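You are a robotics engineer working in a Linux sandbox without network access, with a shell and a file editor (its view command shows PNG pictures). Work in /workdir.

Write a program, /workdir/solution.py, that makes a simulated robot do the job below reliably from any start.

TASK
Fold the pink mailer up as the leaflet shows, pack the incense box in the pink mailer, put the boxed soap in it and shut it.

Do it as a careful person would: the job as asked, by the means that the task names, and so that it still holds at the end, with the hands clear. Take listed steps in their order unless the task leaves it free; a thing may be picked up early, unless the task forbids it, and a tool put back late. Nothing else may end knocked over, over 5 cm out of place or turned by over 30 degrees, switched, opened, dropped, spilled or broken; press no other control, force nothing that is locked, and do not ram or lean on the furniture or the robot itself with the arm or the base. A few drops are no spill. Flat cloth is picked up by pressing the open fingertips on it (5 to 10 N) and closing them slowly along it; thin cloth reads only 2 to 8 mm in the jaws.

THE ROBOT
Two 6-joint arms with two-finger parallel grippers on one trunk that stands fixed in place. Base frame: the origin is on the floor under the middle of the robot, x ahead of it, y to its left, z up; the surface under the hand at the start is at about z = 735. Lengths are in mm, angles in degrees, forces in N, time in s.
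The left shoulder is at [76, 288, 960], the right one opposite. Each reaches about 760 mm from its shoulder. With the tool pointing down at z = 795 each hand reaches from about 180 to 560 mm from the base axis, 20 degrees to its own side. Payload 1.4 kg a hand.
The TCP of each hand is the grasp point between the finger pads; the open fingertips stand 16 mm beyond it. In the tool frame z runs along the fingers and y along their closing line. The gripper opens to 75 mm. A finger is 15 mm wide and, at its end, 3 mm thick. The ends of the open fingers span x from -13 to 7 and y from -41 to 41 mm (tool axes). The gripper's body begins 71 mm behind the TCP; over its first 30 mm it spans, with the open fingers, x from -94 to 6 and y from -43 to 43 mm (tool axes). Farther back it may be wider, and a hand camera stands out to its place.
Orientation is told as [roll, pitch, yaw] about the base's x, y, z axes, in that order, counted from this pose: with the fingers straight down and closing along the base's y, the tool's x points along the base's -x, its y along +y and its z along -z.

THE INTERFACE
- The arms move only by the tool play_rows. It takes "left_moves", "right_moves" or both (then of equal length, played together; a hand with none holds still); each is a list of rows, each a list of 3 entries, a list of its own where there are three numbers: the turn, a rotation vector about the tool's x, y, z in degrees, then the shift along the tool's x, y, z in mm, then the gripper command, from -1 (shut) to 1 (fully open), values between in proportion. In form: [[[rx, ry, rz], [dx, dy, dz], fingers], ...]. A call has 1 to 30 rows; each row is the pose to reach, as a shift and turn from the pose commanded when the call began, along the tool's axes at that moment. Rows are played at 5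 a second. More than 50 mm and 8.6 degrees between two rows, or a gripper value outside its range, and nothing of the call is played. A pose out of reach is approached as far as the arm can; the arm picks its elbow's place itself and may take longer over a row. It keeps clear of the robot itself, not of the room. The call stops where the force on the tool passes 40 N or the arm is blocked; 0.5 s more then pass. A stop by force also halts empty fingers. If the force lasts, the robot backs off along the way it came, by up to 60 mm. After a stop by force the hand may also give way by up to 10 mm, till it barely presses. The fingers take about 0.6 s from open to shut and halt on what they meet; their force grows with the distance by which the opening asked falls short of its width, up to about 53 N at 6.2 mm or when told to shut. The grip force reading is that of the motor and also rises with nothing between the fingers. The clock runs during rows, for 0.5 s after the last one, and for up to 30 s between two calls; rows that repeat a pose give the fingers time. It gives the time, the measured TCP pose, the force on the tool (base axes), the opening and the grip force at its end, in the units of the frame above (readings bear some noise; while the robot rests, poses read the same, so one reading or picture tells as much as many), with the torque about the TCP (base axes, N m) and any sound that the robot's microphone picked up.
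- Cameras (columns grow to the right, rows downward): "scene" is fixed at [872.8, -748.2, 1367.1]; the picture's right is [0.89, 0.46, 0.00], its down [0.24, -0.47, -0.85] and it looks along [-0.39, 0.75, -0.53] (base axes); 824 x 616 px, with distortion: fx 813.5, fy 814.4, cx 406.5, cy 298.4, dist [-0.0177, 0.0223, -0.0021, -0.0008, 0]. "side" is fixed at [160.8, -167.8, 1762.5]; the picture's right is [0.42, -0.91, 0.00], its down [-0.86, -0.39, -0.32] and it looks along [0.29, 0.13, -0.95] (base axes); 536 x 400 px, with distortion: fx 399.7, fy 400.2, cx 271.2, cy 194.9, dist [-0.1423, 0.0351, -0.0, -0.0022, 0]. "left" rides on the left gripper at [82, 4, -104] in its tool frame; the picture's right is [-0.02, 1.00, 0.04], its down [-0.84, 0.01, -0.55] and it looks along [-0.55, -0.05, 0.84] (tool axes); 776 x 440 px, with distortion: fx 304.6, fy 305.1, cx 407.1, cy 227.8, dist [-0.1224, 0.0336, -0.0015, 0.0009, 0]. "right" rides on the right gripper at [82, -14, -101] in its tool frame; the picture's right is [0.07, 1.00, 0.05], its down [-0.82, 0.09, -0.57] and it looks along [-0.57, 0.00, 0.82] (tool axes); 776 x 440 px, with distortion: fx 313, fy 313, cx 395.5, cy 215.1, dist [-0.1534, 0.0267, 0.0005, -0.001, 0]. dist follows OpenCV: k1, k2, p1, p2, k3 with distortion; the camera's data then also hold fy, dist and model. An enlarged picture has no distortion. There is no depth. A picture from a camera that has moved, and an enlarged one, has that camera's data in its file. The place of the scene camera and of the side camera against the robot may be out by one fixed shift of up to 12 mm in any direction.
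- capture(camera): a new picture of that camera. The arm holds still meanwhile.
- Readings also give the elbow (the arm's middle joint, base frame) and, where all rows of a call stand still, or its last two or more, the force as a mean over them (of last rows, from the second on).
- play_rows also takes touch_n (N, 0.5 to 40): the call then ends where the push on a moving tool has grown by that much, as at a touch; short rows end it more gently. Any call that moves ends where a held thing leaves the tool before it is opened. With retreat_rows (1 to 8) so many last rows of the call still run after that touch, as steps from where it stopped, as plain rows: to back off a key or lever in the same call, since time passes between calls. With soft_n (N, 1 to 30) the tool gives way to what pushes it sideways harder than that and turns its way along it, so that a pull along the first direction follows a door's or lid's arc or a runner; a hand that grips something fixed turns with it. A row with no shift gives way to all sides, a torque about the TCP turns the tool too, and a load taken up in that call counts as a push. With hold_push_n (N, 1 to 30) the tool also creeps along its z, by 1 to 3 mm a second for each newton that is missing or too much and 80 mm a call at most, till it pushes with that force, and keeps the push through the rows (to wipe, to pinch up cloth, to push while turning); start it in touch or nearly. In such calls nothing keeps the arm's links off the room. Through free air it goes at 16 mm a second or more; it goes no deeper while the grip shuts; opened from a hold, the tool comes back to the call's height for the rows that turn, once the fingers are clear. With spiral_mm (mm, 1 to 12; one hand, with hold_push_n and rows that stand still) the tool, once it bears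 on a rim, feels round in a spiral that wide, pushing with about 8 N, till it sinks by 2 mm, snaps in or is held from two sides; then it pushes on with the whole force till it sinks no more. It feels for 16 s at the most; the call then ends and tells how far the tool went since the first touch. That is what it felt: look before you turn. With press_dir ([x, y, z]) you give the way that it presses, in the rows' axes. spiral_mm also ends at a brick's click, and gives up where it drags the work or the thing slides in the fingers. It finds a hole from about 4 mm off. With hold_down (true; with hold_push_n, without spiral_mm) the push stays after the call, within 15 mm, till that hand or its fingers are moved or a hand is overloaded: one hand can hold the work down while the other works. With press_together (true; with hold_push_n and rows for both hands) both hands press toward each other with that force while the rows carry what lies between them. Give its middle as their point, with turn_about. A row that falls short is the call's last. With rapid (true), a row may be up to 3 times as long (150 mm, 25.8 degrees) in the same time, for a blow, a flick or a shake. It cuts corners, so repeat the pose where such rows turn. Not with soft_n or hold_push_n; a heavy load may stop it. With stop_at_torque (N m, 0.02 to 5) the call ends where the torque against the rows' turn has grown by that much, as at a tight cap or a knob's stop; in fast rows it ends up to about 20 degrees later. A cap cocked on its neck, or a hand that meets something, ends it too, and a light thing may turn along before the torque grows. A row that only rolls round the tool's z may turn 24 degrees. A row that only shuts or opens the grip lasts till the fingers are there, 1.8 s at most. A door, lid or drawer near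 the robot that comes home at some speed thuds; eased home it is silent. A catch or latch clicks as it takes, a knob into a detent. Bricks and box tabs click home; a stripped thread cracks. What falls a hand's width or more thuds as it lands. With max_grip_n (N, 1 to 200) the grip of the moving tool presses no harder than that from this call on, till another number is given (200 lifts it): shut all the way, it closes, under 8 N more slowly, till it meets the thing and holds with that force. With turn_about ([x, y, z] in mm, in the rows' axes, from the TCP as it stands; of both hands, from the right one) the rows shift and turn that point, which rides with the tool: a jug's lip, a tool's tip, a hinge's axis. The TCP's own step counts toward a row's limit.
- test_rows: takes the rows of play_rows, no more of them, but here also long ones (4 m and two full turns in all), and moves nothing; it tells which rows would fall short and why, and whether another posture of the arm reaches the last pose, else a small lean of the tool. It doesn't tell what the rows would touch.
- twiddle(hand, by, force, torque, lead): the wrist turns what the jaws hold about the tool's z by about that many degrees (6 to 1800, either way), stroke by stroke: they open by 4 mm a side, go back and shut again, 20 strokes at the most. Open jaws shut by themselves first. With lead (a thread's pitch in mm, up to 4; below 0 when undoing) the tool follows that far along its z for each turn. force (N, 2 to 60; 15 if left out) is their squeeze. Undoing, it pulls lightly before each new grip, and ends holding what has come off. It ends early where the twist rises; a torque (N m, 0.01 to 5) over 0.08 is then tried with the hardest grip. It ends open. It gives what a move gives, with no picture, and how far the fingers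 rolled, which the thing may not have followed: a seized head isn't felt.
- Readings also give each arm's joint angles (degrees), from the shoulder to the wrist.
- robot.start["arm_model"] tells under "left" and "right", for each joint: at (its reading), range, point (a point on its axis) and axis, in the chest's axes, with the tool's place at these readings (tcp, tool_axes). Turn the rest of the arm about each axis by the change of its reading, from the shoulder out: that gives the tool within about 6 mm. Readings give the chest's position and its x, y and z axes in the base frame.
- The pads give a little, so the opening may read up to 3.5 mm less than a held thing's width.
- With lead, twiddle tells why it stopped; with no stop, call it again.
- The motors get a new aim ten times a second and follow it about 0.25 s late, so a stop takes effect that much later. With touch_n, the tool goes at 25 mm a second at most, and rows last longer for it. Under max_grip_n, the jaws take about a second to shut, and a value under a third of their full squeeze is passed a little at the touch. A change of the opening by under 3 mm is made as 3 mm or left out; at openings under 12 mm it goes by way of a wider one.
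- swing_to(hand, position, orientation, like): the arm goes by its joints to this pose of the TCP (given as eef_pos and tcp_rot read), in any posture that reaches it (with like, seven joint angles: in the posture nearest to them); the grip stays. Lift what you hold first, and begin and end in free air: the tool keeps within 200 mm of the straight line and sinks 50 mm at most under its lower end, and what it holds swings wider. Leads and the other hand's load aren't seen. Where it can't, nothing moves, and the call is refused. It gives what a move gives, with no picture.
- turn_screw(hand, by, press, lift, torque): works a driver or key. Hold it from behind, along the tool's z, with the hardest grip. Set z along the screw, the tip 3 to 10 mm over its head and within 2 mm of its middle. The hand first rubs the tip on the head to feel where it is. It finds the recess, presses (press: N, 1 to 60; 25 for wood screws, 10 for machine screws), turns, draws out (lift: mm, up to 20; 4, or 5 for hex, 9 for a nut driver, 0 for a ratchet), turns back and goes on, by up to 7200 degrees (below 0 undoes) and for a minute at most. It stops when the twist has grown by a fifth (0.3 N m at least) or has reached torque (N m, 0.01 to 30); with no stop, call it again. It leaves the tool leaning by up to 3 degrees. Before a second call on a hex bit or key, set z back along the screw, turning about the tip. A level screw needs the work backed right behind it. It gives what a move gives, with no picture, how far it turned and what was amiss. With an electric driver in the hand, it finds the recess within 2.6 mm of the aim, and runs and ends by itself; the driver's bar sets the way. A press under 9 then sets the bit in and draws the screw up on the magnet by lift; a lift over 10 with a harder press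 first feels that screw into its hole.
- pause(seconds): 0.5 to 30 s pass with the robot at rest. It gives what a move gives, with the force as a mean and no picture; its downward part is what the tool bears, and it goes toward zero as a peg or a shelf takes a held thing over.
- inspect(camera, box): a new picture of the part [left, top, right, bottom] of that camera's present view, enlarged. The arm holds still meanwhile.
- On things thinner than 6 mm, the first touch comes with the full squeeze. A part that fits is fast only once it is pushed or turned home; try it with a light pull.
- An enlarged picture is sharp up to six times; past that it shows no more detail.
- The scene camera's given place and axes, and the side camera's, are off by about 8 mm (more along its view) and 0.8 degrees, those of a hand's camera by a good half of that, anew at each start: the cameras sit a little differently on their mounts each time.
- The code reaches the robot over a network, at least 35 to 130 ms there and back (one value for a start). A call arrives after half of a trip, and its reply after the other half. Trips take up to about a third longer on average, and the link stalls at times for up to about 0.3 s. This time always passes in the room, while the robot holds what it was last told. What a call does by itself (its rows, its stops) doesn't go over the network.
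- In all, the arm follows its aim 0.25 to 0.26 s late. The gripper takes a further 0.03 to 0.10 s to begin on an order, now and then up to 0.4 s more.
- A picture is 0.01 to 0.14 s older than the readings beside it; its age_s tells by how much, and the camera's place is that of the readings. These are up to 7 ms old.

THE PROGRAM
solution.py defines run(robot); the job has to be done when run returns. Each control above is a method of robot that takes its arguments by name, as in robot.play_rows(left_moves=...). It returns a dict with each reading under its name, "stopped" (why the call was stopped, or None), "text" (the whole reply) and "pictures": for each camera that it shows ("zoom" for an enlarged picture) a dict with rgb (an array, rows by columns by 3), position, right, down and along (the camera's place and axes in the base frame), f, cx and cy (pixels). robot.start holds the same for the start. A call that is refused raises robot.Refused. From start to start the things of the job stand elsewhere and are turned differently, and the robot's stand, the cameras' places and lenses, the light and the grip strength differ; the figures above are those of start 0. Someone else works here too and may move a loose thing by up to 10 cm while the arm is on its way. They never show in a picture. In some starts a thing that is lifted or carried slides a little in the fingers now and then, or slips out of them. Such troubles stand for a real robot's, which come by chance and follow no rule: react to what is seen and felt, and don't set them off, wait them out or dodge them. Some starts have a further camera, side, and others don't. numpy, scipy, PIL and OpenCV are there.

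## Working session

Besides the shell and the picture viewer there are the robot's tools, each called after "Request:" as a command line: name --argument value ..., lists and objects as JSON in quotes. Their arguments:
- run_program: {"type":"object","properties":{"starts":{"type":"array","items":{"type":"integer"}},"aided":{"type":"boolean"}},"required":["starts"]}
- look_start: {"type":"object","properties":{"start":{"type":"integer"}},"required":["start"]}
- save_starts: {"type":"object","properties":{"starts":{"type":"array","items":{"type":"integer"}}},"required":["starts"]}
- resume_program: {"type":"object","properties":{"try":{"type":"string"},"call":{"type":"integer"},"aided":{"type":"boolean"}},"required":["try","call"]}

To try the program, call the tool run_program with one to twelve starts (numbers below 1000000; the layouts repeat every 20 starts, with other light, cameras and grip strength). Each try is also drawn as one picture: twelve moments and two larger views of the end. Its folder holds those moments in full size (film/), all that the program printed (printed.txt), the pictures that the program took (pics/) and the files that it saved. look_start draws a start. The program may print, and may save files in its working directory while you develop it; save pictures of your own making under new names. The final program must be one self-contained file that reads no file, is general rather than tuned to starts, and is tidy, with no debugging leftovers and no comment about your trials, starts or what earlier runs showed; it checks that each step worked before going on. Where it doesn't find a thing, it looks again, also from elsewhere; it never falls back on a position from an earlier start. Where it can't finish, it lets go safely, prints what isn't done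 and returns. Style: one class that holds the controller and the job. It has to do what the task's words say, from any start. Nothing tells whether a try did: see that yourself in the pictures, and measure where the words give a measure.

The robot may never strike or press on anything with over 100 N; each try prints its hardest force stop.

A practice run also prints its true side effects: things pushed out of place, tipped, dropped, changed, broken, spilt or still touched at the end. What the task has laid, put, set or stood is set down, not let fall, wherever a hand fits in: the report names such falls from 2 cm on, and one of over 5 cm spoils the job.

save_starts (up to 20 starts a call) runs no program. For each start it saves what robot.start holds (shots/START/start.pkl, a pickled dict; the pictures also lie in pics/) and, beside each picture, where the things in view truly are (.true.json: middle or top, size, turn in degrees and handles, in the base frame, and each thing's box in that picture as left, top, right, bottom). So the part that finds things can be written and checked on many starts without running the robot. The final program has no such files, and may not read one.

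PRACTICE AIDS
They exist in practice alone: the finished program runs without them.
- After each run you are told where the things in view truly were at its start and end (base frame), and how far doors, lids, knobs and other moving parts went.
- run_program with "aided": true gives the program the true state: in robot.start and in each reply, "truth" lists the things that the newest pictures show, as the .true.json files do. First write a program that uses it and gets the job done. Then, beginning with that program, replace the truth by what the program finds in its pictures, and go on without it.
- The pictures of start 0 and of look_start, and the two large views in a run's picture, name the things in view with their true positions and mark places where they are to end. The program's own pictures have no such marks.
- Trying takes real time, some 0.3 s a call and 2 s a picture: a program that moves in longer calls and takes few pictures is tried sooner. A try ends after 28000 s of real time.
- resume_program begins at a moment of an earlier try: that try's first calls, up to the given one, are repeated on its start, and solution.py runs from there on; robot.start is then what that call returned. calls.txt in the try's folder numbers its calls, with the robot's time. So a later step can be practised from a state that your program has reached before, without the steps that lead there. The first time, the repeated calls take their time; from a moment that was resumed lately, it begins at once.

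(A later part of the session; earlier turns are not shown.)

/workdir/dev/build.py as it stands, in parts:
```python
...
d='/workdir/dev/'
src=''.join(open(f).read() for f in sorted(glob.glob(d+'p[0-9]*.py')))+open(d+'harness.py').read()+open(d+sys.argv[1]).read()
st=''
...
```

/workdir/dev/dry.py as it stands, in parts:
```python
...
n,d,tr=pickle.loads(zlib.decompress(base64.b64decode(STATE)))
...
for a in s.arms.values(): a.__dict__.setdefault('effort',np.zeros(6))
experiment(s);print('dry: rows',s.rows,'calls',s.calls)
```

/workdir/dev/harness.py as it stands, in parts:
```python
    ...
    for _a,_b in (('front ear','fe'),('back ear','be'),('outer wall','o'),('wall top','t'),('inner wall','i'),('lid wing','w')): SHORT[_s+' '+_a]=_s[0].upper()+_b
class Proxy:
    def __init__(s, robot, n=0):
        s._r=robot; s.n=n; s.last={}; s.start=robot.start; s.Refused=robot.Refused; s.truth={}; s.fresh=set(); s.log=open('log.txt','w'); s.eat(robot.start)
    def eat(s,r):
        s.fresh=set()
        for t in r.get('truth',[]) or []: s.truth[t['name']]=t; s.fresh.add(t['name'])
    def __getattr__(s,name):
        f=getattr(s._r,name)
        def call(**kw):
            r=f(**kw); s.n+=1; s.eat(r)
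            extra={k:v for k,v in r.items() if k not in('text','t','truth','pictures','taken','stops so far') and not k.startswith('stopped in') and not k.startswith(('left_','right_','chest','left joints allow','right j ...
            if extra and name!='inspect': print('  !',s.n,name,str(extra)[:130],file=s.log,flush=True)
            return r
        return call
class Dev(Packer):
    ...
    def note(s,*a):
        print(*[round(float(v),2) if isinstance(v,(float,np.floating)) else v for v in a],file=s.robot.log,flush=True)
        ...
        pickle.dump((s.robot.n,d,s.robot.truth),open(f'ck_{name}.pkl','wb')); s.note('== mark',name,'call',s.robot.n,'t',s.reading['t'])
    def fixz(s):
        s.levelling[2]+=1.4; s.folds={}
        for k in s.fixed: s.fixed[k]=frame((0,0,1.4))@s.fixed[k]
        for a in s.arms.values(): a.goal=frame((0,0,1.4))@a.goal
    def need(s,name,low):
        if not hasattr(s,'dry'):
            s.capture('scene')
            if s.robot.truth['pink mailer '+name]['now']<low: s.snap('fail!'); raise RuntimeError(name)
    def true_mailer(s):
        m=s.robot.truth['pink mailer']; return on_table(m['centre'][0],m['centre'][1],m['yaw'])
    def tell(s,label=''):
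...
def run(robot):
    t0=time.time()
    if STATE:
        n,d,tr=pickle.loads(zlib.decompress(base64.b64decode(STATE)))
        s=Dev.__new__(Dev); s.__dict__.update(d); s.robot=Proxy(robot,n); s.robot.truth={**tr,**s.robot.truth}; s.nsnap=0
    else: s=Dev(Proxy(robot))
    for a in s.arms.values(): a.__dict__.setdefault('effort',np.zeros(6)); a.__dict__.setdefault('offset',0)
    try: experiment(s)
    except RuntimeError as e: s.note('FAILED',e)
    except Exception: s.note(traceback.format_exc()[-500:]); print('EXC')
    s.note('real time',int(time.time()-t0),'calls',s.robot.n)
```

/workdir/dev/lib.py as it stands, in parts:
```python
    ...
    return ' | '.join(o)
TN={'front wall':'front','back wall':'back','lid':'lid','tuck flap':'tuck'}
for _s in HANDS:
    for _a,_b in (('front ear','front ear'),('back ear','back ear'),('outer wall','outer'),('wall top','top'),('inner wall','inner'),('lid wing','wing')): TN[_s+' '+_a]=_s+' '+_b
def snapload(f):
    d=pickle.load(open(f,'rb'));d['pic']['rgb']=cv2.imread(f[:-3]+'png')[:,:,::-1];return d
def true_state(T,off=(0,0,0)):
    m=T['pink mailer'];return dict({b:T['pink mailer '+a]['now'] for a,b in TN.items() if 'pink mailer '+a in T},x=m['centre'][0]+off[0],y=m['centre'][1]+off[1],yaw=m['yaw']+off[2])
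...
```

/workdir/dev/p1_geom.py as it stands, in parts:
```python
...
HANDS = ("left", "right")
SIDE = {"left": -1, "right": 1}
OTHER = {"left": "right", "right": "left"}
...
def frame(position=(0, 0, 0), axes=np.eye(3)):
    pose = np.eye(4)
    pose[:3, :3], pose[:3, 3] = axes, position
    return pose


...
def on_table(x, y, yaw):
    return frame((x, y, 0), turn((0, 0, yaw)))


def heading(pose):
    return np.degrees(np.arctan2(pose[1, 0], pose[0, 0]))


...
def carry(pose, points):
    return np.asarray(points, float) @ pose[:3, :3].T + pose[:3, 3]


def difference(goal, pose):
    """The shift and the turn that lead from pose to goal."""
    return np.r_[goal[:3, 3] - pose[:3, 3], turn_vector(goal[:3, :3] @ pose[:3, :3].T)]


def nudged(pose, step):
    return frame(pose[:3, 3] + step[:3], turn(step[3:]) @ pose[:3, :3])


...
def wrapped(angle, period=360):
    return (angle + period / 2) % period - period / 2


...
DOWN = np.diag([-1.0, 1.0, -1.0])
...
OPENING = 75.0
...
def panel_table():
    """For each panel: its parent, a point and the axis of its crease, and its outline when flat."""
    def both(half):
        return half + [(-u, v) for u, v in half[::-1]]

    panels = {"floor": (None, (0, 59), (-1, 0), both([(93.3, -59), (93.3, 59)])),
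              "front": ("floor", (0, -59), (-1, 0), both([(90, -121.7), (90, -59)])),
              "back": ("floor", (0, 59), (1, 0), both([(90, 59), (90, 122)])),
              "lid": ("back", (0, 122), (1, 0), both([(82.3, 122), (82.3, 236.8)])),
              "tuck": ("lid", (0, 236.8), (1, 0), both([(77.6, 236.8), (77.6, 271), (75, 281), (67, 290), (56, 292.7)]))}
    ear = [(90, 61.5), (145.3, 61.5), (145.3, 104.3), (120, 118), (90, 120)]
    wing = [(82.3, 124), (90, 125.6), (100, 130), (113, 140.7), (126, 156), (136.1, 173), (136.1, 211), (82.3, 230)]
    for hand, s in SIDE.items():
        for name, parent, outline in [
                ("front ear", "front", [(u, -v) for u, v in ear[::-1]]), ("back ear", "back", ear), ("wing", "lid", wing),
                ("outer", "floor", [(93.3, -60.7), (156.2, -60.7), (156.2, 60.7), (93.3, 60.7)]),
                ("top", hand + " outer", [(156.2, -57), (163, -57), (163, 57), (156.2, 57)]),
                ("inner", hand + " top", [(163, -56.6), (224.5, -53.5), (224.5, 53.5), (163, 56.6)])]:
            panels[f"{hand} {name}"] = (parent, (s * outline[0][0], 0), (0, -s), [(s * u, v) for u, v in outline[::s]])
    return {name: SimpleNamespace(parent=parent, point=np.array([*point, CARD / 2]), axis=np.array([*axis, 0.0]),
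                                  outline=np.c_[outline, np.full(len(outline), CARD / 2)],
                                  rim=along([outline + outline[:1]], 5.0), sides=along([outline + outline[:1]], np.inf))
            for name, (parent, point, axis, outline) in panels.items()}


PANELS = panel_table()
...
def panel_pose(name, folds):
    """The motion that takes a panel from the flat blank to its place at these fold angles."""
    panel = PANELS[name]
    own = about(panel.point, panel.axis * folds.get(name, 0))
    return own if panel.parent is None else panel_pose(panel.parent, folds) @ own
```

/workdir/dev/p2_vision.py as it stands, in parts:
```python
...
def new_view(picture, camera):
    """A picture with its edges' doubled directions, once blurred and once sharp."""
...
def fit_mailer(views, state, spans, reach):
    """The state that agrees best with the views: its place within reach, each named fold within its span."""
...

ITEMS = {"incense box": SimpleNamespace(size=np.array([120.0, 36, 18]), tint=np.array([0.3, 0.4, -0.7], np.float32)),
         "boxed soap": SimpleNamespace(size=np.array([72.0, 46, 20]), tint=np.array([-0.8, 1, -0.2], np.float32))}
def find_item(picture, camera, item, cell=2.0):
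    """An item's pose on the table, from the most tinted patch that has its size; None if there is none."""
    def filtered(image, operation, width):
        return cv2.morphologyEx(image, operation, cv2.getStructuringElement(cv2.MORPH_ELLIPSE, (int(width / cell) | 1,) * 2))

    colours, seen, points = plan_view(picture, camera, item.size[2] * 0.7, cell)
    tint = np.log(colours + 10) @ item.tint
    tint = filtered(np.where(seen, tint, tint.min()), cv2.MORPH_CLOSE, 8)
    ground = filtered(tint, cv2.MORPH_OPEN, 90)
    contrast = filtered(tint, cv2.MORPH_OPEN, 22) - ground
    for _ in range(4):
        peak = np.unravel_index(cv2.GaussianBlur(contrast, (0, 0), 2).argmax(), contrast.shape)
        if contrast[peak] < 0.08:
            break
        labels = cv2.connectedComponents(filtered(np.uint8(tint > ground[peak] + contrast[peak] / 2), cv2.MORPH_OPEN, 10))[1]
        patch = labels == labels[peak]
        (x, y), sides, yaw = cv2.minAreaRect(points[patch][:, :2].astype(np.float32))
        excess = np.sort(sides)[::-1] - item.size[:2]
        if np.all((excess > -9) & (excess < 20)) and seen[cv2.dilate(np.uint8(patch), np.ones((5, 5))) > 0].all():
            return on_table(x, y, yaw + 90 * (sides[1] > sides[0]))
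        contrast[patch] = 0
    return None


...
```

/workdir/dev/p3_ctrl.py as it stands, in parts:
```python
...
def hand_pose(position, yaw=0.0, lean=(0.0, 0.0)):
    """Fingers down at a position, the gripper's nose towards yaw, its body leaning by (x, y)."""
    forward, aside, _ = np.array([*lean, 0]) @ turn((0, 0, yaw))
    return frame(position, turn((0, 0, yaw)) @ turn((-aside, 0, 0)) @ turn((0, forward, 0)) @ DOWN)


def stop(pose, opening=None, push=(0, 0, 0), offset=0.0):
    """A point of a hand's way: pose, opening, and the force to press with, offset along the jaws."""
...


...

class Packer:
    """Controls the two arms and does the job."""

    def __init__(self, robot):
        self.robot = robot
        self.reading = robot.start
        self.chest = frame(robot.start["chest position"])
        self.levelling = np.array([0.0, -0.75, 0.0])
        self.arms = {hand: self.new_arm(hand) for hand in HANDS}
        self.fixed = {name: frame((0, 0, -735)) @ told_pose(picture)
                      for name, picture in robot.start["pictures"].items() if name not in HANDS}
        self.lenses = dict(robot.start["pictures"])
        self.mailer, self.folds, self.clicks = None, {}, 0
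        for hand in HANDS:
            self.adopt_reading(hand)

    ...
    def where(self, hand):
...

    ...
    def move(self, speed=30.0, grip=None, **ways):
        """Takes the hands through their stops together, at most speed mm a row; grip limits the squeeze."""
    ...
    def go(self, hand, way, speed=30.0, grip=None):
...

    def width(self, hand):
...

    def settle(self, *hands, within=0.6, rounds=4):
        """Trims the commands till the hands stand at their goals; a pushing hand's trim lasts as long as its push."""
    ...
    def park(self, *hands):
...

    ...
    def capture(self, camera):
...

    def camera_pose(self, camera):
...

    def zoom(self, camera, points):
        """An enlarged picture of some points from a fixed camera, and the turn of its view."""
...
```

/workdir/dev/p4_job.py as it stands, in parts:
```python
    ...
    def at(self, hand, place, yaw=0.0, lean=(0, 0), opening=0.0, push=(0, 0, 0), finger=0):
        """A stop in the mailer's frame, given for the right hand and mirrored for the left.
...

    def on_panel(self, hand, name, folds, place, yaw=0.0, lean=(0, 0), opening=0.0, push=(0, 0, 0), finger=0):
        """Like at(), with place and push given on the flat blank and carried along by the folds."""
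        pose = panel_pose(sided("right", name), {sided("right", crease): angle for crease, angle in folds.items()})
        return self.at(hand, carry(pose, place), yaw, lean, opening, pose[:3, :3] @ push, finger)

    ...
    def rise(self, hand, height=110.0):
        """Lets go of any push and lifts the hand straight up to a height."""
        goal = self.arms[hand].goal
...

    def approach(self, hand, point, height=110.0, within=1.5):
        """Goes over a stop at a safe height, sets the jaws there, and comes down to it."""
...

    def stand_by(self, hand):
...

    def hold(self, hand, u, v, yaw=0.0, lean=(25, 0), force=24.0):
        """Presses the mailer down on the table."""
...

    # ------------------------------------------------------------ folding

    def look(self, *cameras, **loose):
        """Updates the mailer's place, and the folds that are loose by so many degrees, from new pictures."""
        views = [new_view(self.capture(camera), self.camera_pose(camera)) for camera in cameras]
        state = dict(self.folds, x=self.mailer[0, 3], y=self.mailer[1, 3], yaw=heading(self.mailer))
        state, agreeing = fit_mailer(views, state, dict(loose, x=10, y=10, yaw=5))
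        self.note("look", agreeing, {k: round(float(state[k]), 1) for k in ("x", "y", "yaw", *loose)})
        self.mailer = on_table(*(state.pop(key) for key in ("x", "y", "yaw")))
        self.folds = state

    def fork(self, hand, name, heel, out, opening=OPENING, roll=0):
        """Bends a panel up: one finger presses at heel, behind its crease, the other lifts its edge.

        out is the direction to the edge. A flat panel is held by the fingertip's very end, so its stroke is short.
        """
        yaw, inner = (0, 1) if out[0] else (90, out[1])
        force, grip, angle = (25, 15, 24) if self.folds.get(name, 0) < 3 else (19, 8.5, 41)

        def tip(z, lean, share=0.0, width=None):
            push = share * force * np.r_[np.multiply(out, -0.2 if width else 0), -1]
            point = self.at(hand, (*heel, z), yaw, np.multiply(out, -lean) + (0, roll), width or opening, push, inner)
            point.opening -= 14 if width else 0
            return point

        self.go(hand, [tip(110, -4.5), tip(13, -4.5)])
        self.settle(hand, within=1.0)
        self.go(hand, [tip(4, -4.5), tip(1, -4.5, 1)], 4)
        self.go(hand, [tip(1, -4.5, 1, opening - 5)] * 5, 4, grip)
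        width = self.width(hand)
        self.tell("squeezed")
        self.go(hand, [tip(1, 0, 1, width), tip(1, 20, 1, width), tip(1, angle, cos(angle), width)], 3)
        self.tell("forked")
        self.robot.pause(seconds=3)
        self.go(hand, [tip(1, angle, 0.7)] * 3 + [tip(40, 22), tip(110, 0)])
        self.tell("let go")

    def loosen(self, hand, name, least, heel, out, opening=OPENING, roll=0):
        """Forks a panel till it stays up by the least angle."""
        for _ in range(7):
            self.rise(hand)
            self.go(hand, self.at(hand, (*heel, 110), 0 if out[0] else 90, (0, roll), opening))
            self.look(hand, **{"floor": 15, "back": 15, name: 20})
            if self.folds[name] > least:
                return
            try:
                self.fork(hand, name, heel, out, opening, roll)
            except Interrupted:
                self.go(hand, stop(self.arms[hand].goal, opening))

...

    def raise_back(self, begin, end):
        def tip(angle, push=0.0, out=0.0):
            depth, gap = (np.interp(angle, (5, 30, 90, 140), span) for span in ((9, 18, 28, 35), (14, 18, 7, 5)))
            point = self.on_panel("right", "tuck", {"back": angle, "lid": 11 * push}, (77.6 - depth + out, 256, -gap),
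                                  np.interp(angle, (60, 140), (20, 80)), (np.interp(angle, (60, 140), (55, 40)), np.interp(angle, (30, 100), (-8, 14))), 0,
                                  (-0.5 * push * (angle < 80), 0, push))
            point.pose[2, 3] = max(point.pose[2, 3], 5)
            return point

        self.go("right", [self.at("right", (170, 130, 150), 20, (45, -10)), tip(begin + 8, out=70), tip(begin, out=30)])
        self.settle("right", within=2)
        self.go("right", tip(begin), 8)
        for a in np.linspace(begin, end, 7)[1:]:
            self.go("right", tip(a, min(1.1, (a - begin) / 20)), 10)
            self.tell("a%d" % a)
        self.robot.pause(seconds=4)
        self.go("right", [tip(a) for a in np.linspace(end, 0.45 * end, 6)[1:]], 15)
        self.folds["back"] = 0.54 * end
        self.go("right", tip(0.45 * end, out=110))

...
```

```bash
cd /workdir/dev; python3 - <<'E'
import re
s=open('p1_geom.py').read()
s=s.replace('"back": ("floor", (0, 59)','"back": (None, (0, 59)');open('p1_geom.py','w').write(s)
s=open('p2_vision.py').read()
s=s.replace('item.size[2] * 0.7','item.size[2] / 2');open('p2_vision.py','w').write(s)
s=open('p3_ctrl.py').read()
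s=s.replace('''class Packer:''','''class Unfinished(Exception):
    """A step did not work, even when tried again."""


class Packer:''')
s=s.replace("self.mailer, self.folds, self.clicks = None, {}, 0","self.mailer, self.folds, self.clicks = None, dict.fromkeys(PANELS, 0.0), 0\n        self.places, self.pinch = {}, None")
open('p3_ctrl.py','w').write(s)
s=open('p4_job.py').read()
a=s.index('    # ------------------------------------------------------------ folding');b=s.index('    def fork(')
s=s[:a]+'''    # ------------------------------------------------------------ looking

    def look(self, hands, spans=(), reach=12):
        """Finds the mailer's place and the named folds anew, from the fixed cameras and those of some hands."""
        extent = np.concatenate([carry(self.mailer @ panel_pose(name, self.folds), panel.outline) for name, panel in PANELS.items()])
        views = [new_view(*self.zoom(camera, np.r_[extent - 25, extent + 25])) for camera in self.fixed]
        views += [new_view(self.capture(hand), self.camera_pose(hand)) for hand in hands]
        state = dict(self.folds, x=self.mailer[0, 3], y=self.mailer[1, 3], yaw=heading(self.mailer))
        state = self.fit(views, state, dict(spans), reach)
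        self.mailer = on_table(*(state.pop(key) for key in ("x", "y", "yaw")))
        self.folds = state

    def survey(self, spans=(), reach=12, hands=HANDS):
        """Looks at the mailer from above its sides."""
        for hand in hands:
            self.rise(hand)
        self.move(40, 200, **{hand: [self.at(hand, (150, -40, 170), 25, (30, -25))] * 2 for hand in hands})
        self.look(hands, spans, reach)

    # ------------------------------------------------------------ the items

    def sightings(self, name):
        """Places where an item may lie: where it was left, then wherever a camera shows it."""
        yield self.places.get(name)
        for spot in [None, (400, 360, 200), (480, 200, 230), (300, 480, 150)]:
            if spot:
                self.move(40, **{hand: stop(hand_pose(np.multiply(spot, (1, -s, 1)), s * 20, (10, 0)), OPENING)
                                 for hand, s in SIDE.items()})
            for camera in (*HANDS, *self.fixed):
                yield self.see_item(camera, name)

    def see_item(self, camera, name):
        return find_item(self.capture(camera), self.camera_pose(camera), ITEMS[name])

    def at_item(self, hand, place, z, opening=OPENING):
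        """A stop astride an item, whichever way round suits the wrist."""
        x, y, _ = place[:3, 3]
        easy = np.degrees(np.arctan2(y + SIDE[hand] * 288, x - 76)) + SIDE[hand] * 15
        return stop(hand_pose((x, y, z), easy + wrapped(heading(place) - easy, 180)), opening)

    def pick(self, name):
        """Finds an item and closes the nearer hand on it; gives that hand."""
        for place in self.sightings(name):
            if place is None:
                continue
            hand = "left" if place[1, 3] > self.mailer[1, 3] else "right"
            for _ in range(5):
                self.rise(hand)
                self.approach(hand, self.at_item(hand, place, 75), within=3)
                guess, place = place, self.see_item(hand, name)
                if place is None:
                    break
                if np.linalg.norm((place - guess)[:2, 3]) < 30:
                    self.approach(hand, self.at_item(hand, place, 7), 35, 1.0)
                    self.go(hand, [self.at_item(hand, place, 7, 0)] * 6, grip=ITEM_GRIP)
                    self.tell("gripped")
                    if self.holds(hand, name):
                        return hand
            self.rise(hand, 200)
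        raise Unfinished(f"the {name} could not be found and picked up")

    def holds(self, hand, name):
        return abs(self.width(hand) - ITEMS[name].size[1]) < 5

    def set_aside(self, name):
        """Moves an item out of the room that the folding needs, keeping it just above the table."""
        for _ in range(4):
            hand = self.pick(name)
            s, goal = SIDE[hand], self.arms[hand].goal
            place = self.places[name] = on_table(390, -s * 425, s * 60 if s * heading(goal @ frame(axes=DOWN)) > 0 else 0)
            self.go(hand, [stop(frame((0, 0, 8)) @ goal), self.at_item(hand, place, 15, 0)], 15)
            self.go(hand, self.at_item(hand, place, 6, 0), 4)
            arrived = self.holds(hand, name)
            self.tell("aside")
            self.go(hand, [self.at_item(hand, place, 7)] * 3)
            self.rise(hand)
            if arrived:
                return
        raise Unfinished(f"the {name} could not be moved aside")

    # ------------------------------------------------------------ folding

'''+s[b:]
a=s.index('    def loosen(');b=s.index('    def raise_back(')
s=s[:a]+'''    def loosen(self, hand, name, least, heel, out):
        """Forks a panel till it stays up by the least angle; the lid's weight may lift the floor instead."""
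        panels = ("floor", "back") if name == "back" else (name,)
        for _ in range(8):
            self.rise(hand)
            self.go(hand, self.at(hand, (*heel, 110), 90, opening=OPENING), grip=200)
            self.look([hand], {panel: (0, 36) for panel in panels})
            bend = sum(self.folds[panel] for panel in panels)
            if bend > least:
                return
            try:
                self.fork(hand, bend, heel, out)
            except Interrupted:
                self.go(hand, stop(self.arms[hand].goal, OPENING))
        raise Unfinished(f"the {name} wall could not be lifted")

    def at_front(self, hand, v, z, opening, force=0.0, lean=(0, 0)):
        """A stop astride the front wall, told by the end of the inner finger."""
        u, aside = self.pinch
        return self.at(hand, (u, v, z), 90, np.add(lean, aside), opening, (0, 0, -force), -1)

    def take_front(self, hand, u=30.0, lean=(0, 0)):
        """Closes the hand on the front wall, which sets the wall upright."""
        self.pinch = u, lean
        low = self.folds["front"] < 50
        opening, force = (74, 17) if low else (55, 0)
        self.approach(hand, self.at_front(hand, -53, 18, opening), 82, 1.0)
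        if low:
            self.go(hand, [self.at_front(hand, -53, 7, opening), self.at_front(hand, -53, 4, opening, force)], 4)
        self.go(hand, [self.at_front(hand, -55, 4 if low else 10, width, force) for width in (50, 30, 14)
                       for _ in range(3)], 2.5, 20)
        self.go(hand, [self.at_front(hand, -57, 9, 0)] * 3, 4, 20)
        self.folds["front"] = 90
        self.tell("pinched")

    def leave_front(self, hand, rest):
        self.go(hand, [self.at_front(hand, -50, z, 36) for z in (11, 11, 11, 82)])
        self.folds["front"] = rest

    def slide_mailer(self, hand, goal):
        """With the front wall in the hand, slides the mailer to a new place."""
        step, begin = difference(goal, self.mailer), self.mailer
        way = []
        for t in np.linspace(0, 1, 9)[1:]:
            self.mailer = nudged(begin, t * step)
            way.append(self.at_front(hand, -57, 8, 0))
        self.go(hand, way, 10)
        self.settle(hand, within=2)

    def centre_blank(self):
        """Draws the flat blank along with a fingertip till its front wall lies between the hands."""
        for _ in range(3):
            self.survey(reach=30)
            front = carry(self.mailer, (0, -90, 0))
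            shift = np.clip(front, (265, -40, 0), (370, 40, 0)) - front
            length = np.linalg.norm(shift)
            if length < 18:
                break
            hand = "left" if self.mailer[1, 3] > 0 else "right"
            spot = hand_pose(carry(self.mailer, (0, 40, 1)), SIDE[hand] * 40, (0, -SIDE[hand] * 20))
            self.park(OTHER[hand])
            self.approach(hand, stop(frame((0, 0, 12)) @ spot, 0))
            self.go(hand, stop(spot, 0, (0, 0, -10)), 4)
            self.go(hand, stop(frame(shift) @ spot, 0, 3 * shift / length - (0, 0, 10)), 8)
            self.rise(hand)
            self.mailer = frame(shift) @ self.mailer

    def fold_front(self):
        self.centre_blank()
        hand = "right" if wrapped(heading(self.mailer) + 90) < 0 else "left"
        self.park(OTHER[hand])
        self.loosen(hand, "front", 17, (-30, -51), -1)
        self.take_front(hand, -30)
        self.slide_mailer(hand, on_table(345, 0, -90))
        self.go(hand, [self.at_front(hand, -58 + lean / 12, 4, 0, 6, (28 * (lean > 20), lean)) for lean in (0, 20, 45, 56)], 5)
        self.tell("creased")
        self.robot.pause(seconds=4)
        self.go(hand, [self.at_front(hand, -56, 6, 0, 4, (0, 20)), self.at_front(hand, -57, 8, 0)], 6)
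        self.leave_front(hand, 76)
        self.survey({"front": (40, 100)}, 21)

    def fold_back(self):
        self.park("left")
        self.loosen("right", "back", 9, (104, 48), 1)
        bend = self.folds["floor"] + self.folds["back"]
        self.stand_by("right")
        self.hold("left", 40, -5, 70, (12, -17), 18)
        self.folds.update(floor=0, back=bend)
        self.tell("held")
        self.raise_back(bend - 5, 80)
        self.hold("left", 150, -15, 0, (35, 0))
        self.raise_back(33, 144)
        self.survey({"back": (40, 100), "lid": (-5, 20)})

'''+s[b:]
a=s.index('    def fork(');b=s.index('        self.go(hand, [tip(110, -4.5)')
s=s[:a]+'''    def fork(self, hand, bend, heel, out):
        """Bends a panel up: one finger presses at heel, behind its crease, the other lifts its edge.

        out is the sign of v towards the edge. A flat panel is held by the fingertip's very end, so its stroke is short.
        """
        force, grip, angle = (25, 15, 24) if bend < 4 else (19, 8.5, 41)

        def tip(z, lean, share=0.0, width=None):
            push = share * force * np.array([0, -0.2 * out if width else 0, -1])
            point = self.at(hand, (*heel, z), 90, (0, -out * lean), width or OPENING, push, out)
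            point.opening -= 14 if width else 0
            return point

'''+s[b:]
s=s.replace('tip(1, -4.5, 1, opening - 5)','tip(1, -4.5, 1, OPENING - 5)')
open('p4_job.py','w').write(s)
s=open('p2_vision.py').read()
s=s.replace('ITEMS = {','ITEM_GRIP = 10.0\nITEMS = {');open('p2_vision.py','w').write(s)

s=open('harness.py').read()
a=s.index('    def fixz');b=s.index('    def need')
s=s[:a]+'''    def true_state(s):
        T=s.robot.truth;m=T['pink mailer'];o=getattr(s,'off',(0,0))
        return dict({b:T['pink mailer '+a]['now'] for a,b in TN.items() if 'pink mailer '+a in T},x=m['centre'][0]+o[0],y=m['centre'][1]+o[1],yaw=m['yaw'],floor=m['tilt'])
    def keep(s,kind,pics,**d):
        s.nsnap+=1
        d['pics']=[(dict(p,rgb=cv2.imencode('.jpg',p['rgb'],[1,95])[1]),c) for p,c in pics]
        d['hands']={h:(s.where(h),s.width(h)) for h in HANDS}
        pickle.dump(d,open('%s%03d.pkl'%(kind,s.nsnap),'wb'))
    def fit(s,views,state,spans,reach):
        r=fit_mailer(views,state,spans,reach);t=s.true_state() if s.robot.truth else r
        if 'floor' in spans and s.robot.truth: t['back']=t.get('back',0)-t['floor']
        s.keep('look',[(v.picture,v.camera) for v in views],state=state,spans=spans,reach=reach,true=t,fit=dict(r))
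        s.note('look%d'%s.nsnap,*['%s %.0f(%+.0f)'%(k,r[k],wrapped(r[k]-t.get(k,np.nan))) for k in ('x','y','yaw',*spans)])
        return r
    def see_item(s,camera,name):
        p,c=s.capture(camera),s.camera_pose(camera);r=find_item(p,c,ITEMS[name]);t=s.robot.truth.get(name)
        t=t and np.r_[np.add(t['centre'][:2],s.off),t['yaw']]
        s.keep('item',[(p,c)],name=name,true=t)
        s.note('item%d'%s.nsnap,camera,name,None if r is None else np.r_[r[:2,3],heading(r)] if t is None else np.r_[r[:2,3]-t[:2],wrapped(heading(r)-t[2],180)])
        return r
    def calibrate(s):
        Packer.calibrate(s);s.off=(s.mailer-s.true_mailer())[:2,3] if s.robot.truth else np.zeros(2);s.note('off',s.off)
'''+s[b:]
s=s.replace("class Proxy:","""TN={'front wall':'front','back wall':'back','lid':'lid','tuck flap':'tuck'}
for _s in HANDS:
    for _a,_b in (('front ear','front ear'),('back ear','back ear'),('outer wall','outer'),('wall top','top'),('inner wall','inner'),('lid wing','wing')): TN[_s+' '+_a]=_s+' '+_b
class Proxy:""")
s=s.replace("except RuntimeError as e: s.note('FAILED',e)","except (RuntimeError,Unfinished) as e: s.note('FAILED',e)")
open('harness.py','w').write(s)
s=open('dry.py').read()
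a=s.index('    def look(');b=s.index('    def on_panel')
s=s[:a]+'''    def look(s,*a,**k): pass
    def fork(s,h,b,heel,out):
        Packer.fork(s,h,b,heel,out);s.folds['back' if out>0 else 'front']=7 if b<4 else 21
'''+s[b:]
s=s.replace("experiment(s);print","s.folds={**dict.fromkeys(PANELS,0.),**s.folds};s.__dict__.setdefault('places',{})\nexperiment(s);print")
open('dry.py','w').write(s)
E
cat > e.py <<'E'
def experiment(s):
    for L in [(478,-154,17),(413,149,-179),(336,33,-122),(342,-26,-52),(347,-70,-97),(389,15,-160),(446,-60,-57)]:
        print('==',L);s.park(*HANDS)
        s.mailer=on_table(*L);s.folds=dict.fromkeys(PANELS,0.)
        s.fold_front()
    print('back');s.fold_back()
E
cd ..; python3 dev/build.py e.py 025 over; time sh dev/d.sh; grep -n "raise_back\|hold(" -r runs/034*/*.py | head
```

```text
resume 025_start14 call 96
== (478, -154, 17)
survey:817<centre_blank:960 :: ik right -59 [   3.   69.   18.   85.   37. -116.] @1/2 | ik left -68 [ 76.  72.  18.  85. 156. 116.] @1/2 | arms 2 wrist/fore @0/2 | shelf 22  @0/2
park:664<centre_blank:968 :: arms 20 wrist/fore @0/1 | ik left -68 [ 56.  63.  18.  85. 104. 116.] @0/1
approach:783<centre_blank:969 :: ik right -49 [   6.   67.   18.   85.   48. -116.] @0/1
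survey:817<centre_blank:960 :: ik right -40 [  30.   66.   18.   85.   48. -111.] @1/2 | ik left -41 [ 67.  26.  83.  78. 106. 116.] @0/2
park:664<fold_front:978 :: ik right -59 [ 29.  63.  18.  85.  75. -17.] @0/1
rise:778<loosen:912 :: ik left -41 [ 67.  26.  83.  78. 106. 116.] @1/2
loosen:913<fold_front:979 :: ik left -33 [ 65.  26.  84.  76. 107. 116.] @0/1
fold_front:982<experiment:1316 :: table left 10 body @3/4
== (413, 149, -179)
survey:817<centre_blank:960 :: ik left -28 [  5.  58.  31.  85.  58. -99.] @0/2 | ik right -29 [ 73.  57.  31.  85. 120. 116.] @0/2
park:664<centre_blank:968 :: ik right -20 [ 71.  50.  43.  85. 117. 116.] @0/1
approach:783<centre_blank:969 :: ik left -24 [  6.  57.  33.  85.  57. -92.] @0/1
survey:817<centre_blank:960 :: ik left -25 [ 24.  66.  18.  79.  50. -75.] @0/2 | ik right -25 [ 68.  10. 104.  65. 115. 116.] @0/2
park:664<fold_front:978 :: ik left -38 [ 24.  64.  18.  85.  67. -30.] @0/1
rise:778<loosen:912 :: ik right -25 [ 68.  10. 104.  65. 115. 116.] @0/2
loosen:913<fold_front:979 :: ik right -16 [ 66.  13. 102.  64. 117. 116.] @0/1
fork:896<loosen:919 :: ik right -4 [42. 67. 25. 85. 92. 43.] @0/2
fork:896<loosen:919 :: ik right -4 [42. 67. 25. 85. 92. 43.] @0/2 | 
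fold_front:982<experiment:1316 :: table right 10 body @3/4
== (336, 33, -122)
fork:898<loosen:919 :: shelf 44  @1/2
fork:898<loosen:919 :: shelf 47  @1/2
fold_front:982<experiment:1316 :: table right 10 body @3/4
== (342, -26, -52)
fold_front:982<experiment:1316 :: table left 10 body @3/4
== (347, -70, -97)
fold_front:982<experiment:1316 :: table right 10 body @3/4
== (389, 15, -160)
survey:817<centre_blank:960 :: ik left -12 [ 13.  59.  31.  85.  51. -74.] @0/2 | ik right -7 [ 71.  11. 105.  60. 124. 116.] @0/2
approach:783<centre_blank:969 :: ik left -7 [ 16.  60.  31.  85.  52. -66.] @0/1
survey:817<centre_blank:960 :: ik left -12 [ 19.  66.  18.  85.  50. -66.] @0/2 | ik right -4 [ 68.   1. 117.  58. 126. 116.] @0/2
park:664<fold_front:978 :: ik left -24 [ 20.  64.  18.  85.  60. -39.] @0/1
rise:778<loosen:912 :: ik right -4 [ 68.   1. 117.  58. 126. 116.] @0/2
fork:896<loosen:919 :: ik right -4 [46. 68. 23. 85. 93. 27.] @0/2
fork:896<loosen:919 :: ik right -4 [46. 68. 23. 85. 93. 27.] @0/2 | 
fold_front:982<experiment:1316 :: table right 10 body @3/4
== (446, -60, -57)
rise:778<centre_blank:972 :: ik right -3 [33. 71. 18. 74. 73. -1.] @1/2
rise:778<survey:816 :: ik right -3 [33. 71. 18. 74. 73. -1.] @1/2
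loosen:913<fold_front:979 :: ik left -12 [ 43.  70.  18.  85.  86. -23.] @0/1
fork:896<loosen:919 :: ik left -9 [ 49.  73.  18.  85.  91. -16.] @1/2
fork:902<loosen:919 :: ik left -7 [ 39.  83.  18.  78.  65. -18.] @2/3
fork:905<loosen:919 :: ik left -7 [ 40.  78.  18.  82.  67. -17.] @3/5
rise:778<loosen:912 :: ik left -5 [ 48.  70.  18.  85.  88. -11.] @0/2
loosen:913<fold_front:979 :: ik left -7 [ 44.  70.  18.  83.  88. -15.] @0/1
fork:896<loosen:919 :: ik left -6 [ 46.  70.  18.  84.  91. -12.] @0/2 | 
fork:902<loosen:919 :: ik left -13 [ 34.  84.  18.  79.  50. -22.] @2/3
fork:905<loosen:919 :: ik left -12 [ 34.  84.  18.  79.  50. -21.] @1/5
rise:778<loosen:912 :: ik left -5 [ 48.  70.  18.  85.  88. -11.] @0/2
loosen:913<fold_front:979 :: ik left -7 [ 44.  70.  18.  83.  88. -15.] @0/1
approach:783<take_front:934 :: ik left -5 [ 46.  72.  18.  84.  88. -13.] @0/1
approach:784<take_front:934 :: ik left -4 [ 48.  73.  18.  83.  88. -11.] @0/1
fold_front:982<experiment:1316 :: table left 10 body @3/4
back
fork:896<loosen:919 :: R~right wing 2 f- @1/2
fork:898<loosen:919 :: R~right wing 0 f- @1/2
fork:902<loosen:919 :: R~back 1 f- @0/3 | 
hold:799<fold_back:994 :: L~front 8 body @1/2
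raise_back:1011<fold_back:997 :: L~front 8 body @0/3
raise_back:1013<fold_back:997 :: L~front 8 body @0/1
raise_back:1015<fold_back:997 :: L~front 8 body @0/1 | R~tuck 7 f+ @0/1
raise_back:1015<fold_back:997 :: L~front 8 body @0/1 | R~tuck 6 f+ @0/1
raise_back:1015<fold_back:997 :: L~front 8 body @0/1 | R~tuck 6 f+ @0/1
raise_back:1015<fold_back:997 :: L~front 8 body @0/1 | R~tuck 4 f+ @0/1
raise_back:1015<fold_back:997 :: L~front 8 body @0/1 | R~tuck 1 f+ @0/1
raise_back:1015<fold_back:997 :: L~front 8 body @0/1 | R~tuck 1 f+ @0/1
raise_back:1018<fold_back:997 :: L~front 8 body @0/5 | R~tuck 1 f+ @0/5
raise_back:1020<fold_back:997 :: L~front 8 body @0/1
rise:778<hold:797 :: L~front 8 body @0/2
raise_back:1013<fold_back:999 :: R~tuck 6 f+ @0/1
raise_back:1015<fold_back:999 :: R~tuck 4 f+ @0/1
raise_back:1015<fold_back:999 :: R~tuck 1 f+ @0/1
raise_back:1015<fold_back:999 :: R~tuck 1 f+ @0/1
raise_back:1015<fold_back:999 :: R~tuck 9 f+ @0/1
raise_back:1018<fold_back:999 :: R~tuck 1 f+ @3/5
dry: rows 2550 calls 356
701:    def hold(self, hand, u, v, yaw=0.0, lean=(25, 0), force=24.0):
783:    def raise_back(self, begin, end):
953:    s.hold('left',40,-5,70,(12,-17),18); s.folds['floor']=0; s.look('right',front=20,back=20); s.mark('held')
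954:    s.raise_back(s.folds['back']-5,80); s.tell('b2'); s.need('back wall',28); s.mark('b2')
955:    s.hold("left", 150, -15, 0, (35, 0))
956:    s.raise_back(33,144); s.snap('back'); s.need('back wall',60); s.mark('back')
real	0m28.338s
user	0m28.386s
sys	0m0.078s
```

```bash
cd /workdir; for r in 045 048 049 050 051 052 053 057; do echo "## $r"; sed -n '/^def experiment/,/^STATE/p' runs/$r*/*.py | grep -v ^STATE | cut -c1-220; done; cat runs/048*/log.txt | cut -c1-200 | head -30; cat runs/050*/log.txt | cut -c1-200
```

```text
## 045
def experiment(s):
    s.folds.update(floor=0,back=75,front=76); s.hold('right',140,-15,0,(30,0)); s.go('left',s.at('left',(170,-20,130),60)); s.look('left',front=10,back=10)
    s.fold_ear('left','back'); s.fold_ear('left','front')
    s.rise('right'); s.go('right',s.at('right',(240,-20,120),40)); s.folds.update(front=67,back=67); s.look('right',front=20,back=20); s.mark('ears')
    s.raise_side('right'); s.draw_ears('left'); s.mark('drawn'); s.lock_side('right'); s.mark('locked')

## 048
def experiment(s):
    s.folds['lid']=7; s.stand_by('left'); s.square_walls('right'); s.mark('square'); s.need('back wall',82); s.need('front wall',82)
    s.raise_side('right'); s.lock_side('right'); s.mark('locked')

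## 049
def experiment(s):
    s.folds['lid']=7; s.stand_by('left'); s.first_side('right'); s.need('back wall',82); s.need('front wall',82); s.need('right outer wall',80)
    s.mark('up'); s.lock_side('right'); s.mark('locked')

## 050
def experiment(s):
    s.fold_ear('right','back',60); s.fold_ear('right','front',60); s.stand_by('right'); s.mark('ears'); s.lift_side('right'); s.need('right outer wall',80)
    s.mark('up'); s.lock_side('right'); s.mark('locked')

## 051
def experiment(s):
    s.lock_side('right'); s.mark('locked')

## 052
def experiment(s):
    s.clicks=0; s.go('right',s.at_side('right',11,30),6); s.settle('right',within=2); s.go('right',[s.at_side('right',9,0)]*5,4,30)
    s.go('left',[s.at_side('left',12,36)]*3); s.stand_by('left'); s.look('left',front=5,back=5,lid=5); s.snap('one',('scene','left')); s.mark('one')
    s.lift_side('left'); s.need('left outer wall',80); s.mark('up')
    s.lock_side('left'); s.go('right',[s.at_side('right',12,30)]*3); s.stand_by('left'); s.stand_by('right'); s.look('left','right',front=5,back=5,lid=5); s.snap('two!',('scene','left','right')); s.mark('locked')

## 053
def experiment(s):
    s.mailer=on_table(414,3,-91); s.folds.update(front=89,back=89,lid=5)
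    for h in HANDS: s.settle(h,within=2)
    s.go('left',s.at('left',(150,-70,120),0,(20,0),55)); s.look('left',lid=5)
    for h in ('right','left'):
        o=OTHER[h]
        s.take_front(o,(36,0)); s.fold_wing(h); s.stand_by(h); s.leave_front(o,(36,0)); s.folds['front']=89; s.stand_by(o); s.snap('wing'); s.mark(h)
    s.go('left',[s.at('left',(90,-35,z),0,(30,-15),0,(0,0,-f)) for z,f in((110,0),(75,0),(65,15))],8)
    s.fold_tuck(); s.mark('tuck')
    s.tell('t'); T=s.robot.truth; t0=T['pink mailer tuck flap']['now'] if not hasattr(s,'dry') else 45; l0=T['pink mailer lid']['now']
    p=s.on_tuck(l0,t0,gap=25)
    s.go('right',[stop(frame(s.mailer[:3,0]*90+[0,0,15])@p.pose,0),p],25,200); s.settle('right',within=1.5)
    for l,t,f in [(l0,t0,2),(12,65,3),(20,80,3),(35,95,3),(50,105,3)]:
        s.go('right',s.on_tuck(l,t,f),6); s.tell('l%d t%d'%(l,t))
    s.snap('half',('scene','left','right')); s.mark('half')
    for l,t,f in [(57,106,3),(64,106,3),(70,106,3)]:
        s.go('right',s.on_tuck(l,t,f),5); s.snap('l%d t%d'%(l,t))
    s.mark('in')

## 057
def experiment(s):
    def peek(**k): s.go('left',s.at('left',(170,-70,130),0,(20,0),55),35,200); s.look('left',**k)
    peek(lid=5); s.go('right',s.at('right',(260,30,150),30)); s.take_front('left'); s.slide_mailer('left',on_table(420,0,-71)); s.leave_front('left'); s.folds['front']=90; s.rise('left'); peek(lid=5); s.snap('turned',('l
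    s.fold_tuck(); s.snap('tuck',('left','right')); s.mark('tuck')
    s.lower_lid(); s.snap('low',('left','right')); s.mark('low')
    s.go('left',[s.at('left',(150,60,150),70,(45,20),75),s.over_hinge(54,gap=30),s.over_hinge(54,gap=8)],25,200); s.settle('left',within=1); s.go('left',[s.over_hinge(53,1)]*3,4); s.tell('over')
    s.go('right',[s.at('right',(30,-85,160),50,(25,-10)),s.shoehorn(52,42,gap=12)],20); s.settle('right',within=1.5); s.snap('horn',('scene',)); s.mark('horn')
    for t,f in [(42,0),(55,1.5),(70,3),(85,3.3),(100,3.3),(112,3)]:
        p=s.shoehorn(52,t,f); s.move(4,right=p,left=s.over_hinge(52,1.5,max(0,p.push@s.mailer[:3,1]-1.8))); s.tell('t%d'%t)
    s.snap('half',('scene','right','left')); s.mark('half'); s.need('tuck flap',102)
    for l in (60,70):
        s.go('left',s.over_hinge(l,3),3); s.snap('l%d'%l,('right',))
    s.mark('in')
    s.go('right',[s.shoehorn(52,112),s.shoehorn(52,112,gap=12),s.at("right",(150,-90,95),0,(26,-20))],10); s.tell('free')
    for l,f in ((80,4),(88,5),(90,10),(90,18)):
        s.go('left',s.over_hinge(l,f),3); s.tell('l%d'%l)
    s.robot.pause(seconds=4); s.snap('pressed')
    s.rise('left',150); s.tell('up'); s.robot.pause(seconds=10); s.snap('end!',('scene','right'))

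pushed [424, 5, 745] y-90 t0 F:68 B:88 lid:7 tuck:1? Lfe:82 Lbe:82 Rfe:87? Rbe:80 Rw:1 | L -94.6,1.4,4.4 e -4.6,-7.6,-1.6 F -0,-2,8 w21.6 g0 | R 116.0,60.3,122.9 e -0.0,-1.3,-0.0 F 0,0,0 w0.0 g0
clamped [424, 5, 745] y-91 t0 B:90 Lfe:92 Lbe:91 | L -90.5,5.1,3.5 e -0.5,-3.9,-2.5 F -1,-1,9 w2.7 g8
pinched [426, 4, 745] y-90 t0 F:88 | R 31.4,-58.9,9.5 e 1.4,-1.9,0.5 F 1,-1,-0 w2.5 g19
square | R 229.6,-30.5,124.6 e -0.4,-0.5,-0.4 F 1,-1,-0 w0.0 g21
== mark square call 344 t 542.2
tilted [428, 7, 755] y-90 t6 Lo:6 | L -92.4,8.6,7.0 e -1.3,-0.4,-2.3 F -0,-0,-0 w2.5 g28 | R 244.4,-20.9,6.5 e -0.6,-0.9,-0.1 F -0,-0,-0 w0.0 g21
down [426, 8, 745] y-90 t0 Lo:1 Ro:5 Rt:2 Ri:2 | L -92.9,4.9,4.2 e -3.0,-4.1,-2.8 F -2,-1,8 w2.5 g28 | R 213.1,-20.7,1.8 e 1.7,-0.7,0.5 F 1,0,-1 w0.0 g22
(18, 9, 8) Ro:17 Rt:10 Ri:9 | R 200.1,-19.7,46.2 e 0.2,0.3,0.2 F 1,1,0 w0.0 g21
(40, 6, 6) Ro:22 Rt:30 Ri:14 | R 177.8,-15.4,77.8 e 2.4,-3.6,-3.9 F 3,-1,0 w0.0 g21
(65, 6, 6) Rt:21 Ri:-1 | R 129.7,5.9,110.7 e -4.1,-2.8,1.8 F 0,0,1 w0.0 g21
(88, 7, 7) | R 82.5,23.5,117.6 e -4.4,-1.5,1.6 F 0,-0,1 w0.0 g21
(91, 20, 16) Ro:4 | R 83.3,18.8,83.6 e -4.8,-6.2,-3.9 F 1,-1,1 w64.0 g0
(91, 46, 15) | R 77.1,14.9,64.1 e 1.4,-10.1,-10.1 F 0,-1,0 w67.2 g0
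== mark overright call 361 t 564.3
d0 | R 82.6,5.6,35.0 e 12.1,-19.4,-22.6 F 0,-1,0 w64.0 g0
d15 | R 81.6,6.3,26.9 e 12.1,-18.7,-22.2 F 1,-0,-0 w57.1 g0
d35 | R 82.8,7.2,18.3 e 10.6,-17.8,-19.7 F 2,-1,-0 w48.1 g0
d55 | R 85.1,12.0,18.5 e 7.6,-13.0,-12.4 F -0,0,-1 w35.1 g0
d72 | R 87.4,17.1,19.1 e 4.6,-7.9,-7.8 F -1,0,0 w22.1 g0
(88, 17, 14) Rbe:82 | R 88.7,23.9,17.2 e 0.7,-1.1,0.2 F 1,-0,1 w13.2 g0
(88, 14, 12, 8) Rbe:80 | R 90.5,16.6,7.9 e 2.5,-8.4,-6.1 F 0,-0,8 w13.2 g0
(89, 13, 6, 16) Rbe:83 | R 92.7,13.4,3.6 e 3.7,-11.6,-9.4 F 1,1,21 w5.5 g3
(89, 12, 6, 24) Rbe:84 | R 91.0,7.3,-1.8 e 2.0,-17.7,-13.8 F 1,4,22 w5.0 g0
rolled
== mark rolledright call 372 t 575.2
opened Rfe:70 Rbe:80 | R 90.1,20.9,23.1 e 2.1,-4.1,-0.9 F 1,-0,-1 w35.9 g0
== mark locked call 373 t 577.3
real time 176 calls 373
a60 [426, 4, 745] y-90 t0 F:88 B:90? lid:7? tuck:1? Lfe:91 Lbe:91 Rfe:87 Rbe:80 Rw:1 | L -89.6,5.4,3.2 e 0.4,-3.6,-2.8 F 0,-0,12 w2.5 g28 | R 113.6,21.5,28.8 e -1.3,-4.4,-0.9 F 0,0,-1 w0.0 g21
a90 Rbe:95 | R 93.2,18.7,31.5 e -1.3,0.7,1.6 F 1,1,-1 w0.0 g21
a115 Rbe:121 | R 75.9,23.0,31.7 e -0.4,3.0,1.8 F 1,0,-0 w0.0 g21
a135 Rbe:142 | R 63.4,31.6,31.6 e -0.1,4.5,2.0 F 1,-1,-0 w0.0 g20
a154 [427, 4, 745] y-90 t0 Rbe:156 Rw:-5 | R 56.7,41.4,30.6 e 2.4,3.9,1.3 F 0,0,1 w0.0 g21
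over
ear Rbe:92 Rw:-1 | R 179.1,25.6,100.1 e 2.3,1.8,0.4 F -0,1,-1 w0.0 g21
a60 | R 114.3,-21.3,30.8 e -0.6,4.6,1.1 F 1,-2,2 w0.0 g21
a90 Rfe:96 | R 92.8,-17.9,30.8 e -1.7,0.1,0.9 F 0,-1,0 w0.0 g21
a115 Rfe:123 | R 75.8,-23.1,28.5 e -0.6,-3.1,-1.4 F 0,-0,0 w0.0 g21
a135 Rfe:144 | R 63.8,-30.4,26.7 e 0.4,-3.3,-2.9 F 1,1,-1 w0.0 g21
a154 Rfe:163 | R 55.6,-41.5,26.4 e 1.4,-4.0,-2.9 F -0,1,-0 w0.0 g21
over
ear Rfe:96 | R 180.4,-24.0,97.5 e 3.6,-0.2,-2.3 F -0,-0,0 w0.0 g21
== mark ears call 367 t 583.9
tilted [427, 8, 755] y-90 t6 Lo:6 | L -93.4,7.5,6.9 e -2.3,-1.5,-2.4 F 2,1,-0 w2.5 g28 | R 245.0,-19.0,7.0 e 0.0,1.0,0.4 F 1,-0,-1 w0.0 g21
down [426, 9, 745] y-90 t0 Lo:1 Ro:6 Rt:3 Ri:2 | L -94.0,4.6,4.1 e -4.1,-4.4,-2.9 F -2,-3,11 w2.5 g28 | R 211.1,-18.4,2.2 e -0.3,1.6,0.9 F -0,-1,0 w0.0 g21
(18, 9, 8) Ro:18 Rt:10 Ri:9 | R 198.3,-17.8,46.9 e -1.6,2.2,0.9 F 1,2,-1 w0.0 g21
(40, 6, 6) Ro:38 Ri:8 | R 173.3,-13.3,80.7 e -2.1,-1.5,-1.1 F 2,-0,0 w0.0 g22
(65, 6, 6) Ro:64 Rt:8 Ri:7 | R 133.1,7.3,108.0 e -0.7,-1.4,-0.9 F 1,0,0 w0.0 g21
(89, 7, 7) lid:4 Ro:90 Rt:6 Ri:6 | R 83.4,24.6,115.7 e -1.5,-0.4,-0.1 F 3,-1,0 w0.0 g21
== mark up call 381 t 604.2
(91, 20, 16) Rt:24 Ri:14 | R 85.9,27.5,90.0 e -2.2,2.5,2.6 F 2,-1,1 w63.8 g0
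(91, 46, 15) Rt:49 | R 74.4,25.7,75.1 e -1.3,0.7,0.8 F 1,-1,1 w67.0 g0
d0 Rt:86 Ri:12 | R 73.9,20.2,49.2 e 3.4,-4.8,-8.4 F -0,0,2 w64.0 g1
d15 Rt:96 Ri:13 | R 70.7,19.8,43.2 e 1.2,-5.2,-6.0 F 0,-2,2 w58.6 g1
d35 Rfe:91 Ro:88 Rt:98 Ri:26 | R 70.1,21.7,35.4 e -2.0,-3.3,-2.6 F 0,-0,3 w48.7 g1
d55 Ri:48 | R 75.0,22.7,30.3 e -2.5,-2.3,-0.7 F -1,1,-0 w33.6 g1
d72 Rfe:90 Rbe:90 Rt:97 Ri:64 | R 79.4,22.8,27.5 e -3.5,-2.2,0.6 F 1,1,-1 w22.3 g6
(88, 17, 14) [427, 9, 745] y-89 t0 Ri:65 | R 80.6,27.2,27.1 e -7.4,2.2,10.1 F 2,-6,6 w22.1 g14
(88, 14, 12, 8) Rt:96 | R 80.0,25.1,24.5 e -8.0,0.1,10.5 F 3,-4,15 w22.1 g14
(89, 13, 6, 16) | R 80.3,23.1,20.3 e -8.7,-1.9,7.3 F -0,-4,21 w22.5 g13
(89, 12, 6, 24) Ri:66 | R 82.2,18.0,7.8 e -6.8,-7.0,-4.2 F -2,1,21 w23.7 g13
rolled
== mark rolledright call 394 t 619.8
opened [427, 8, 745] y-90 t0 Rt:94 Ri:58 | R 78.0,24.6,25.4 e -10.0,-0.4,1.4 F -0,0,-0 w35.7 g0
== mark locked call 395 t 622.0
real time 189 calls 395
```

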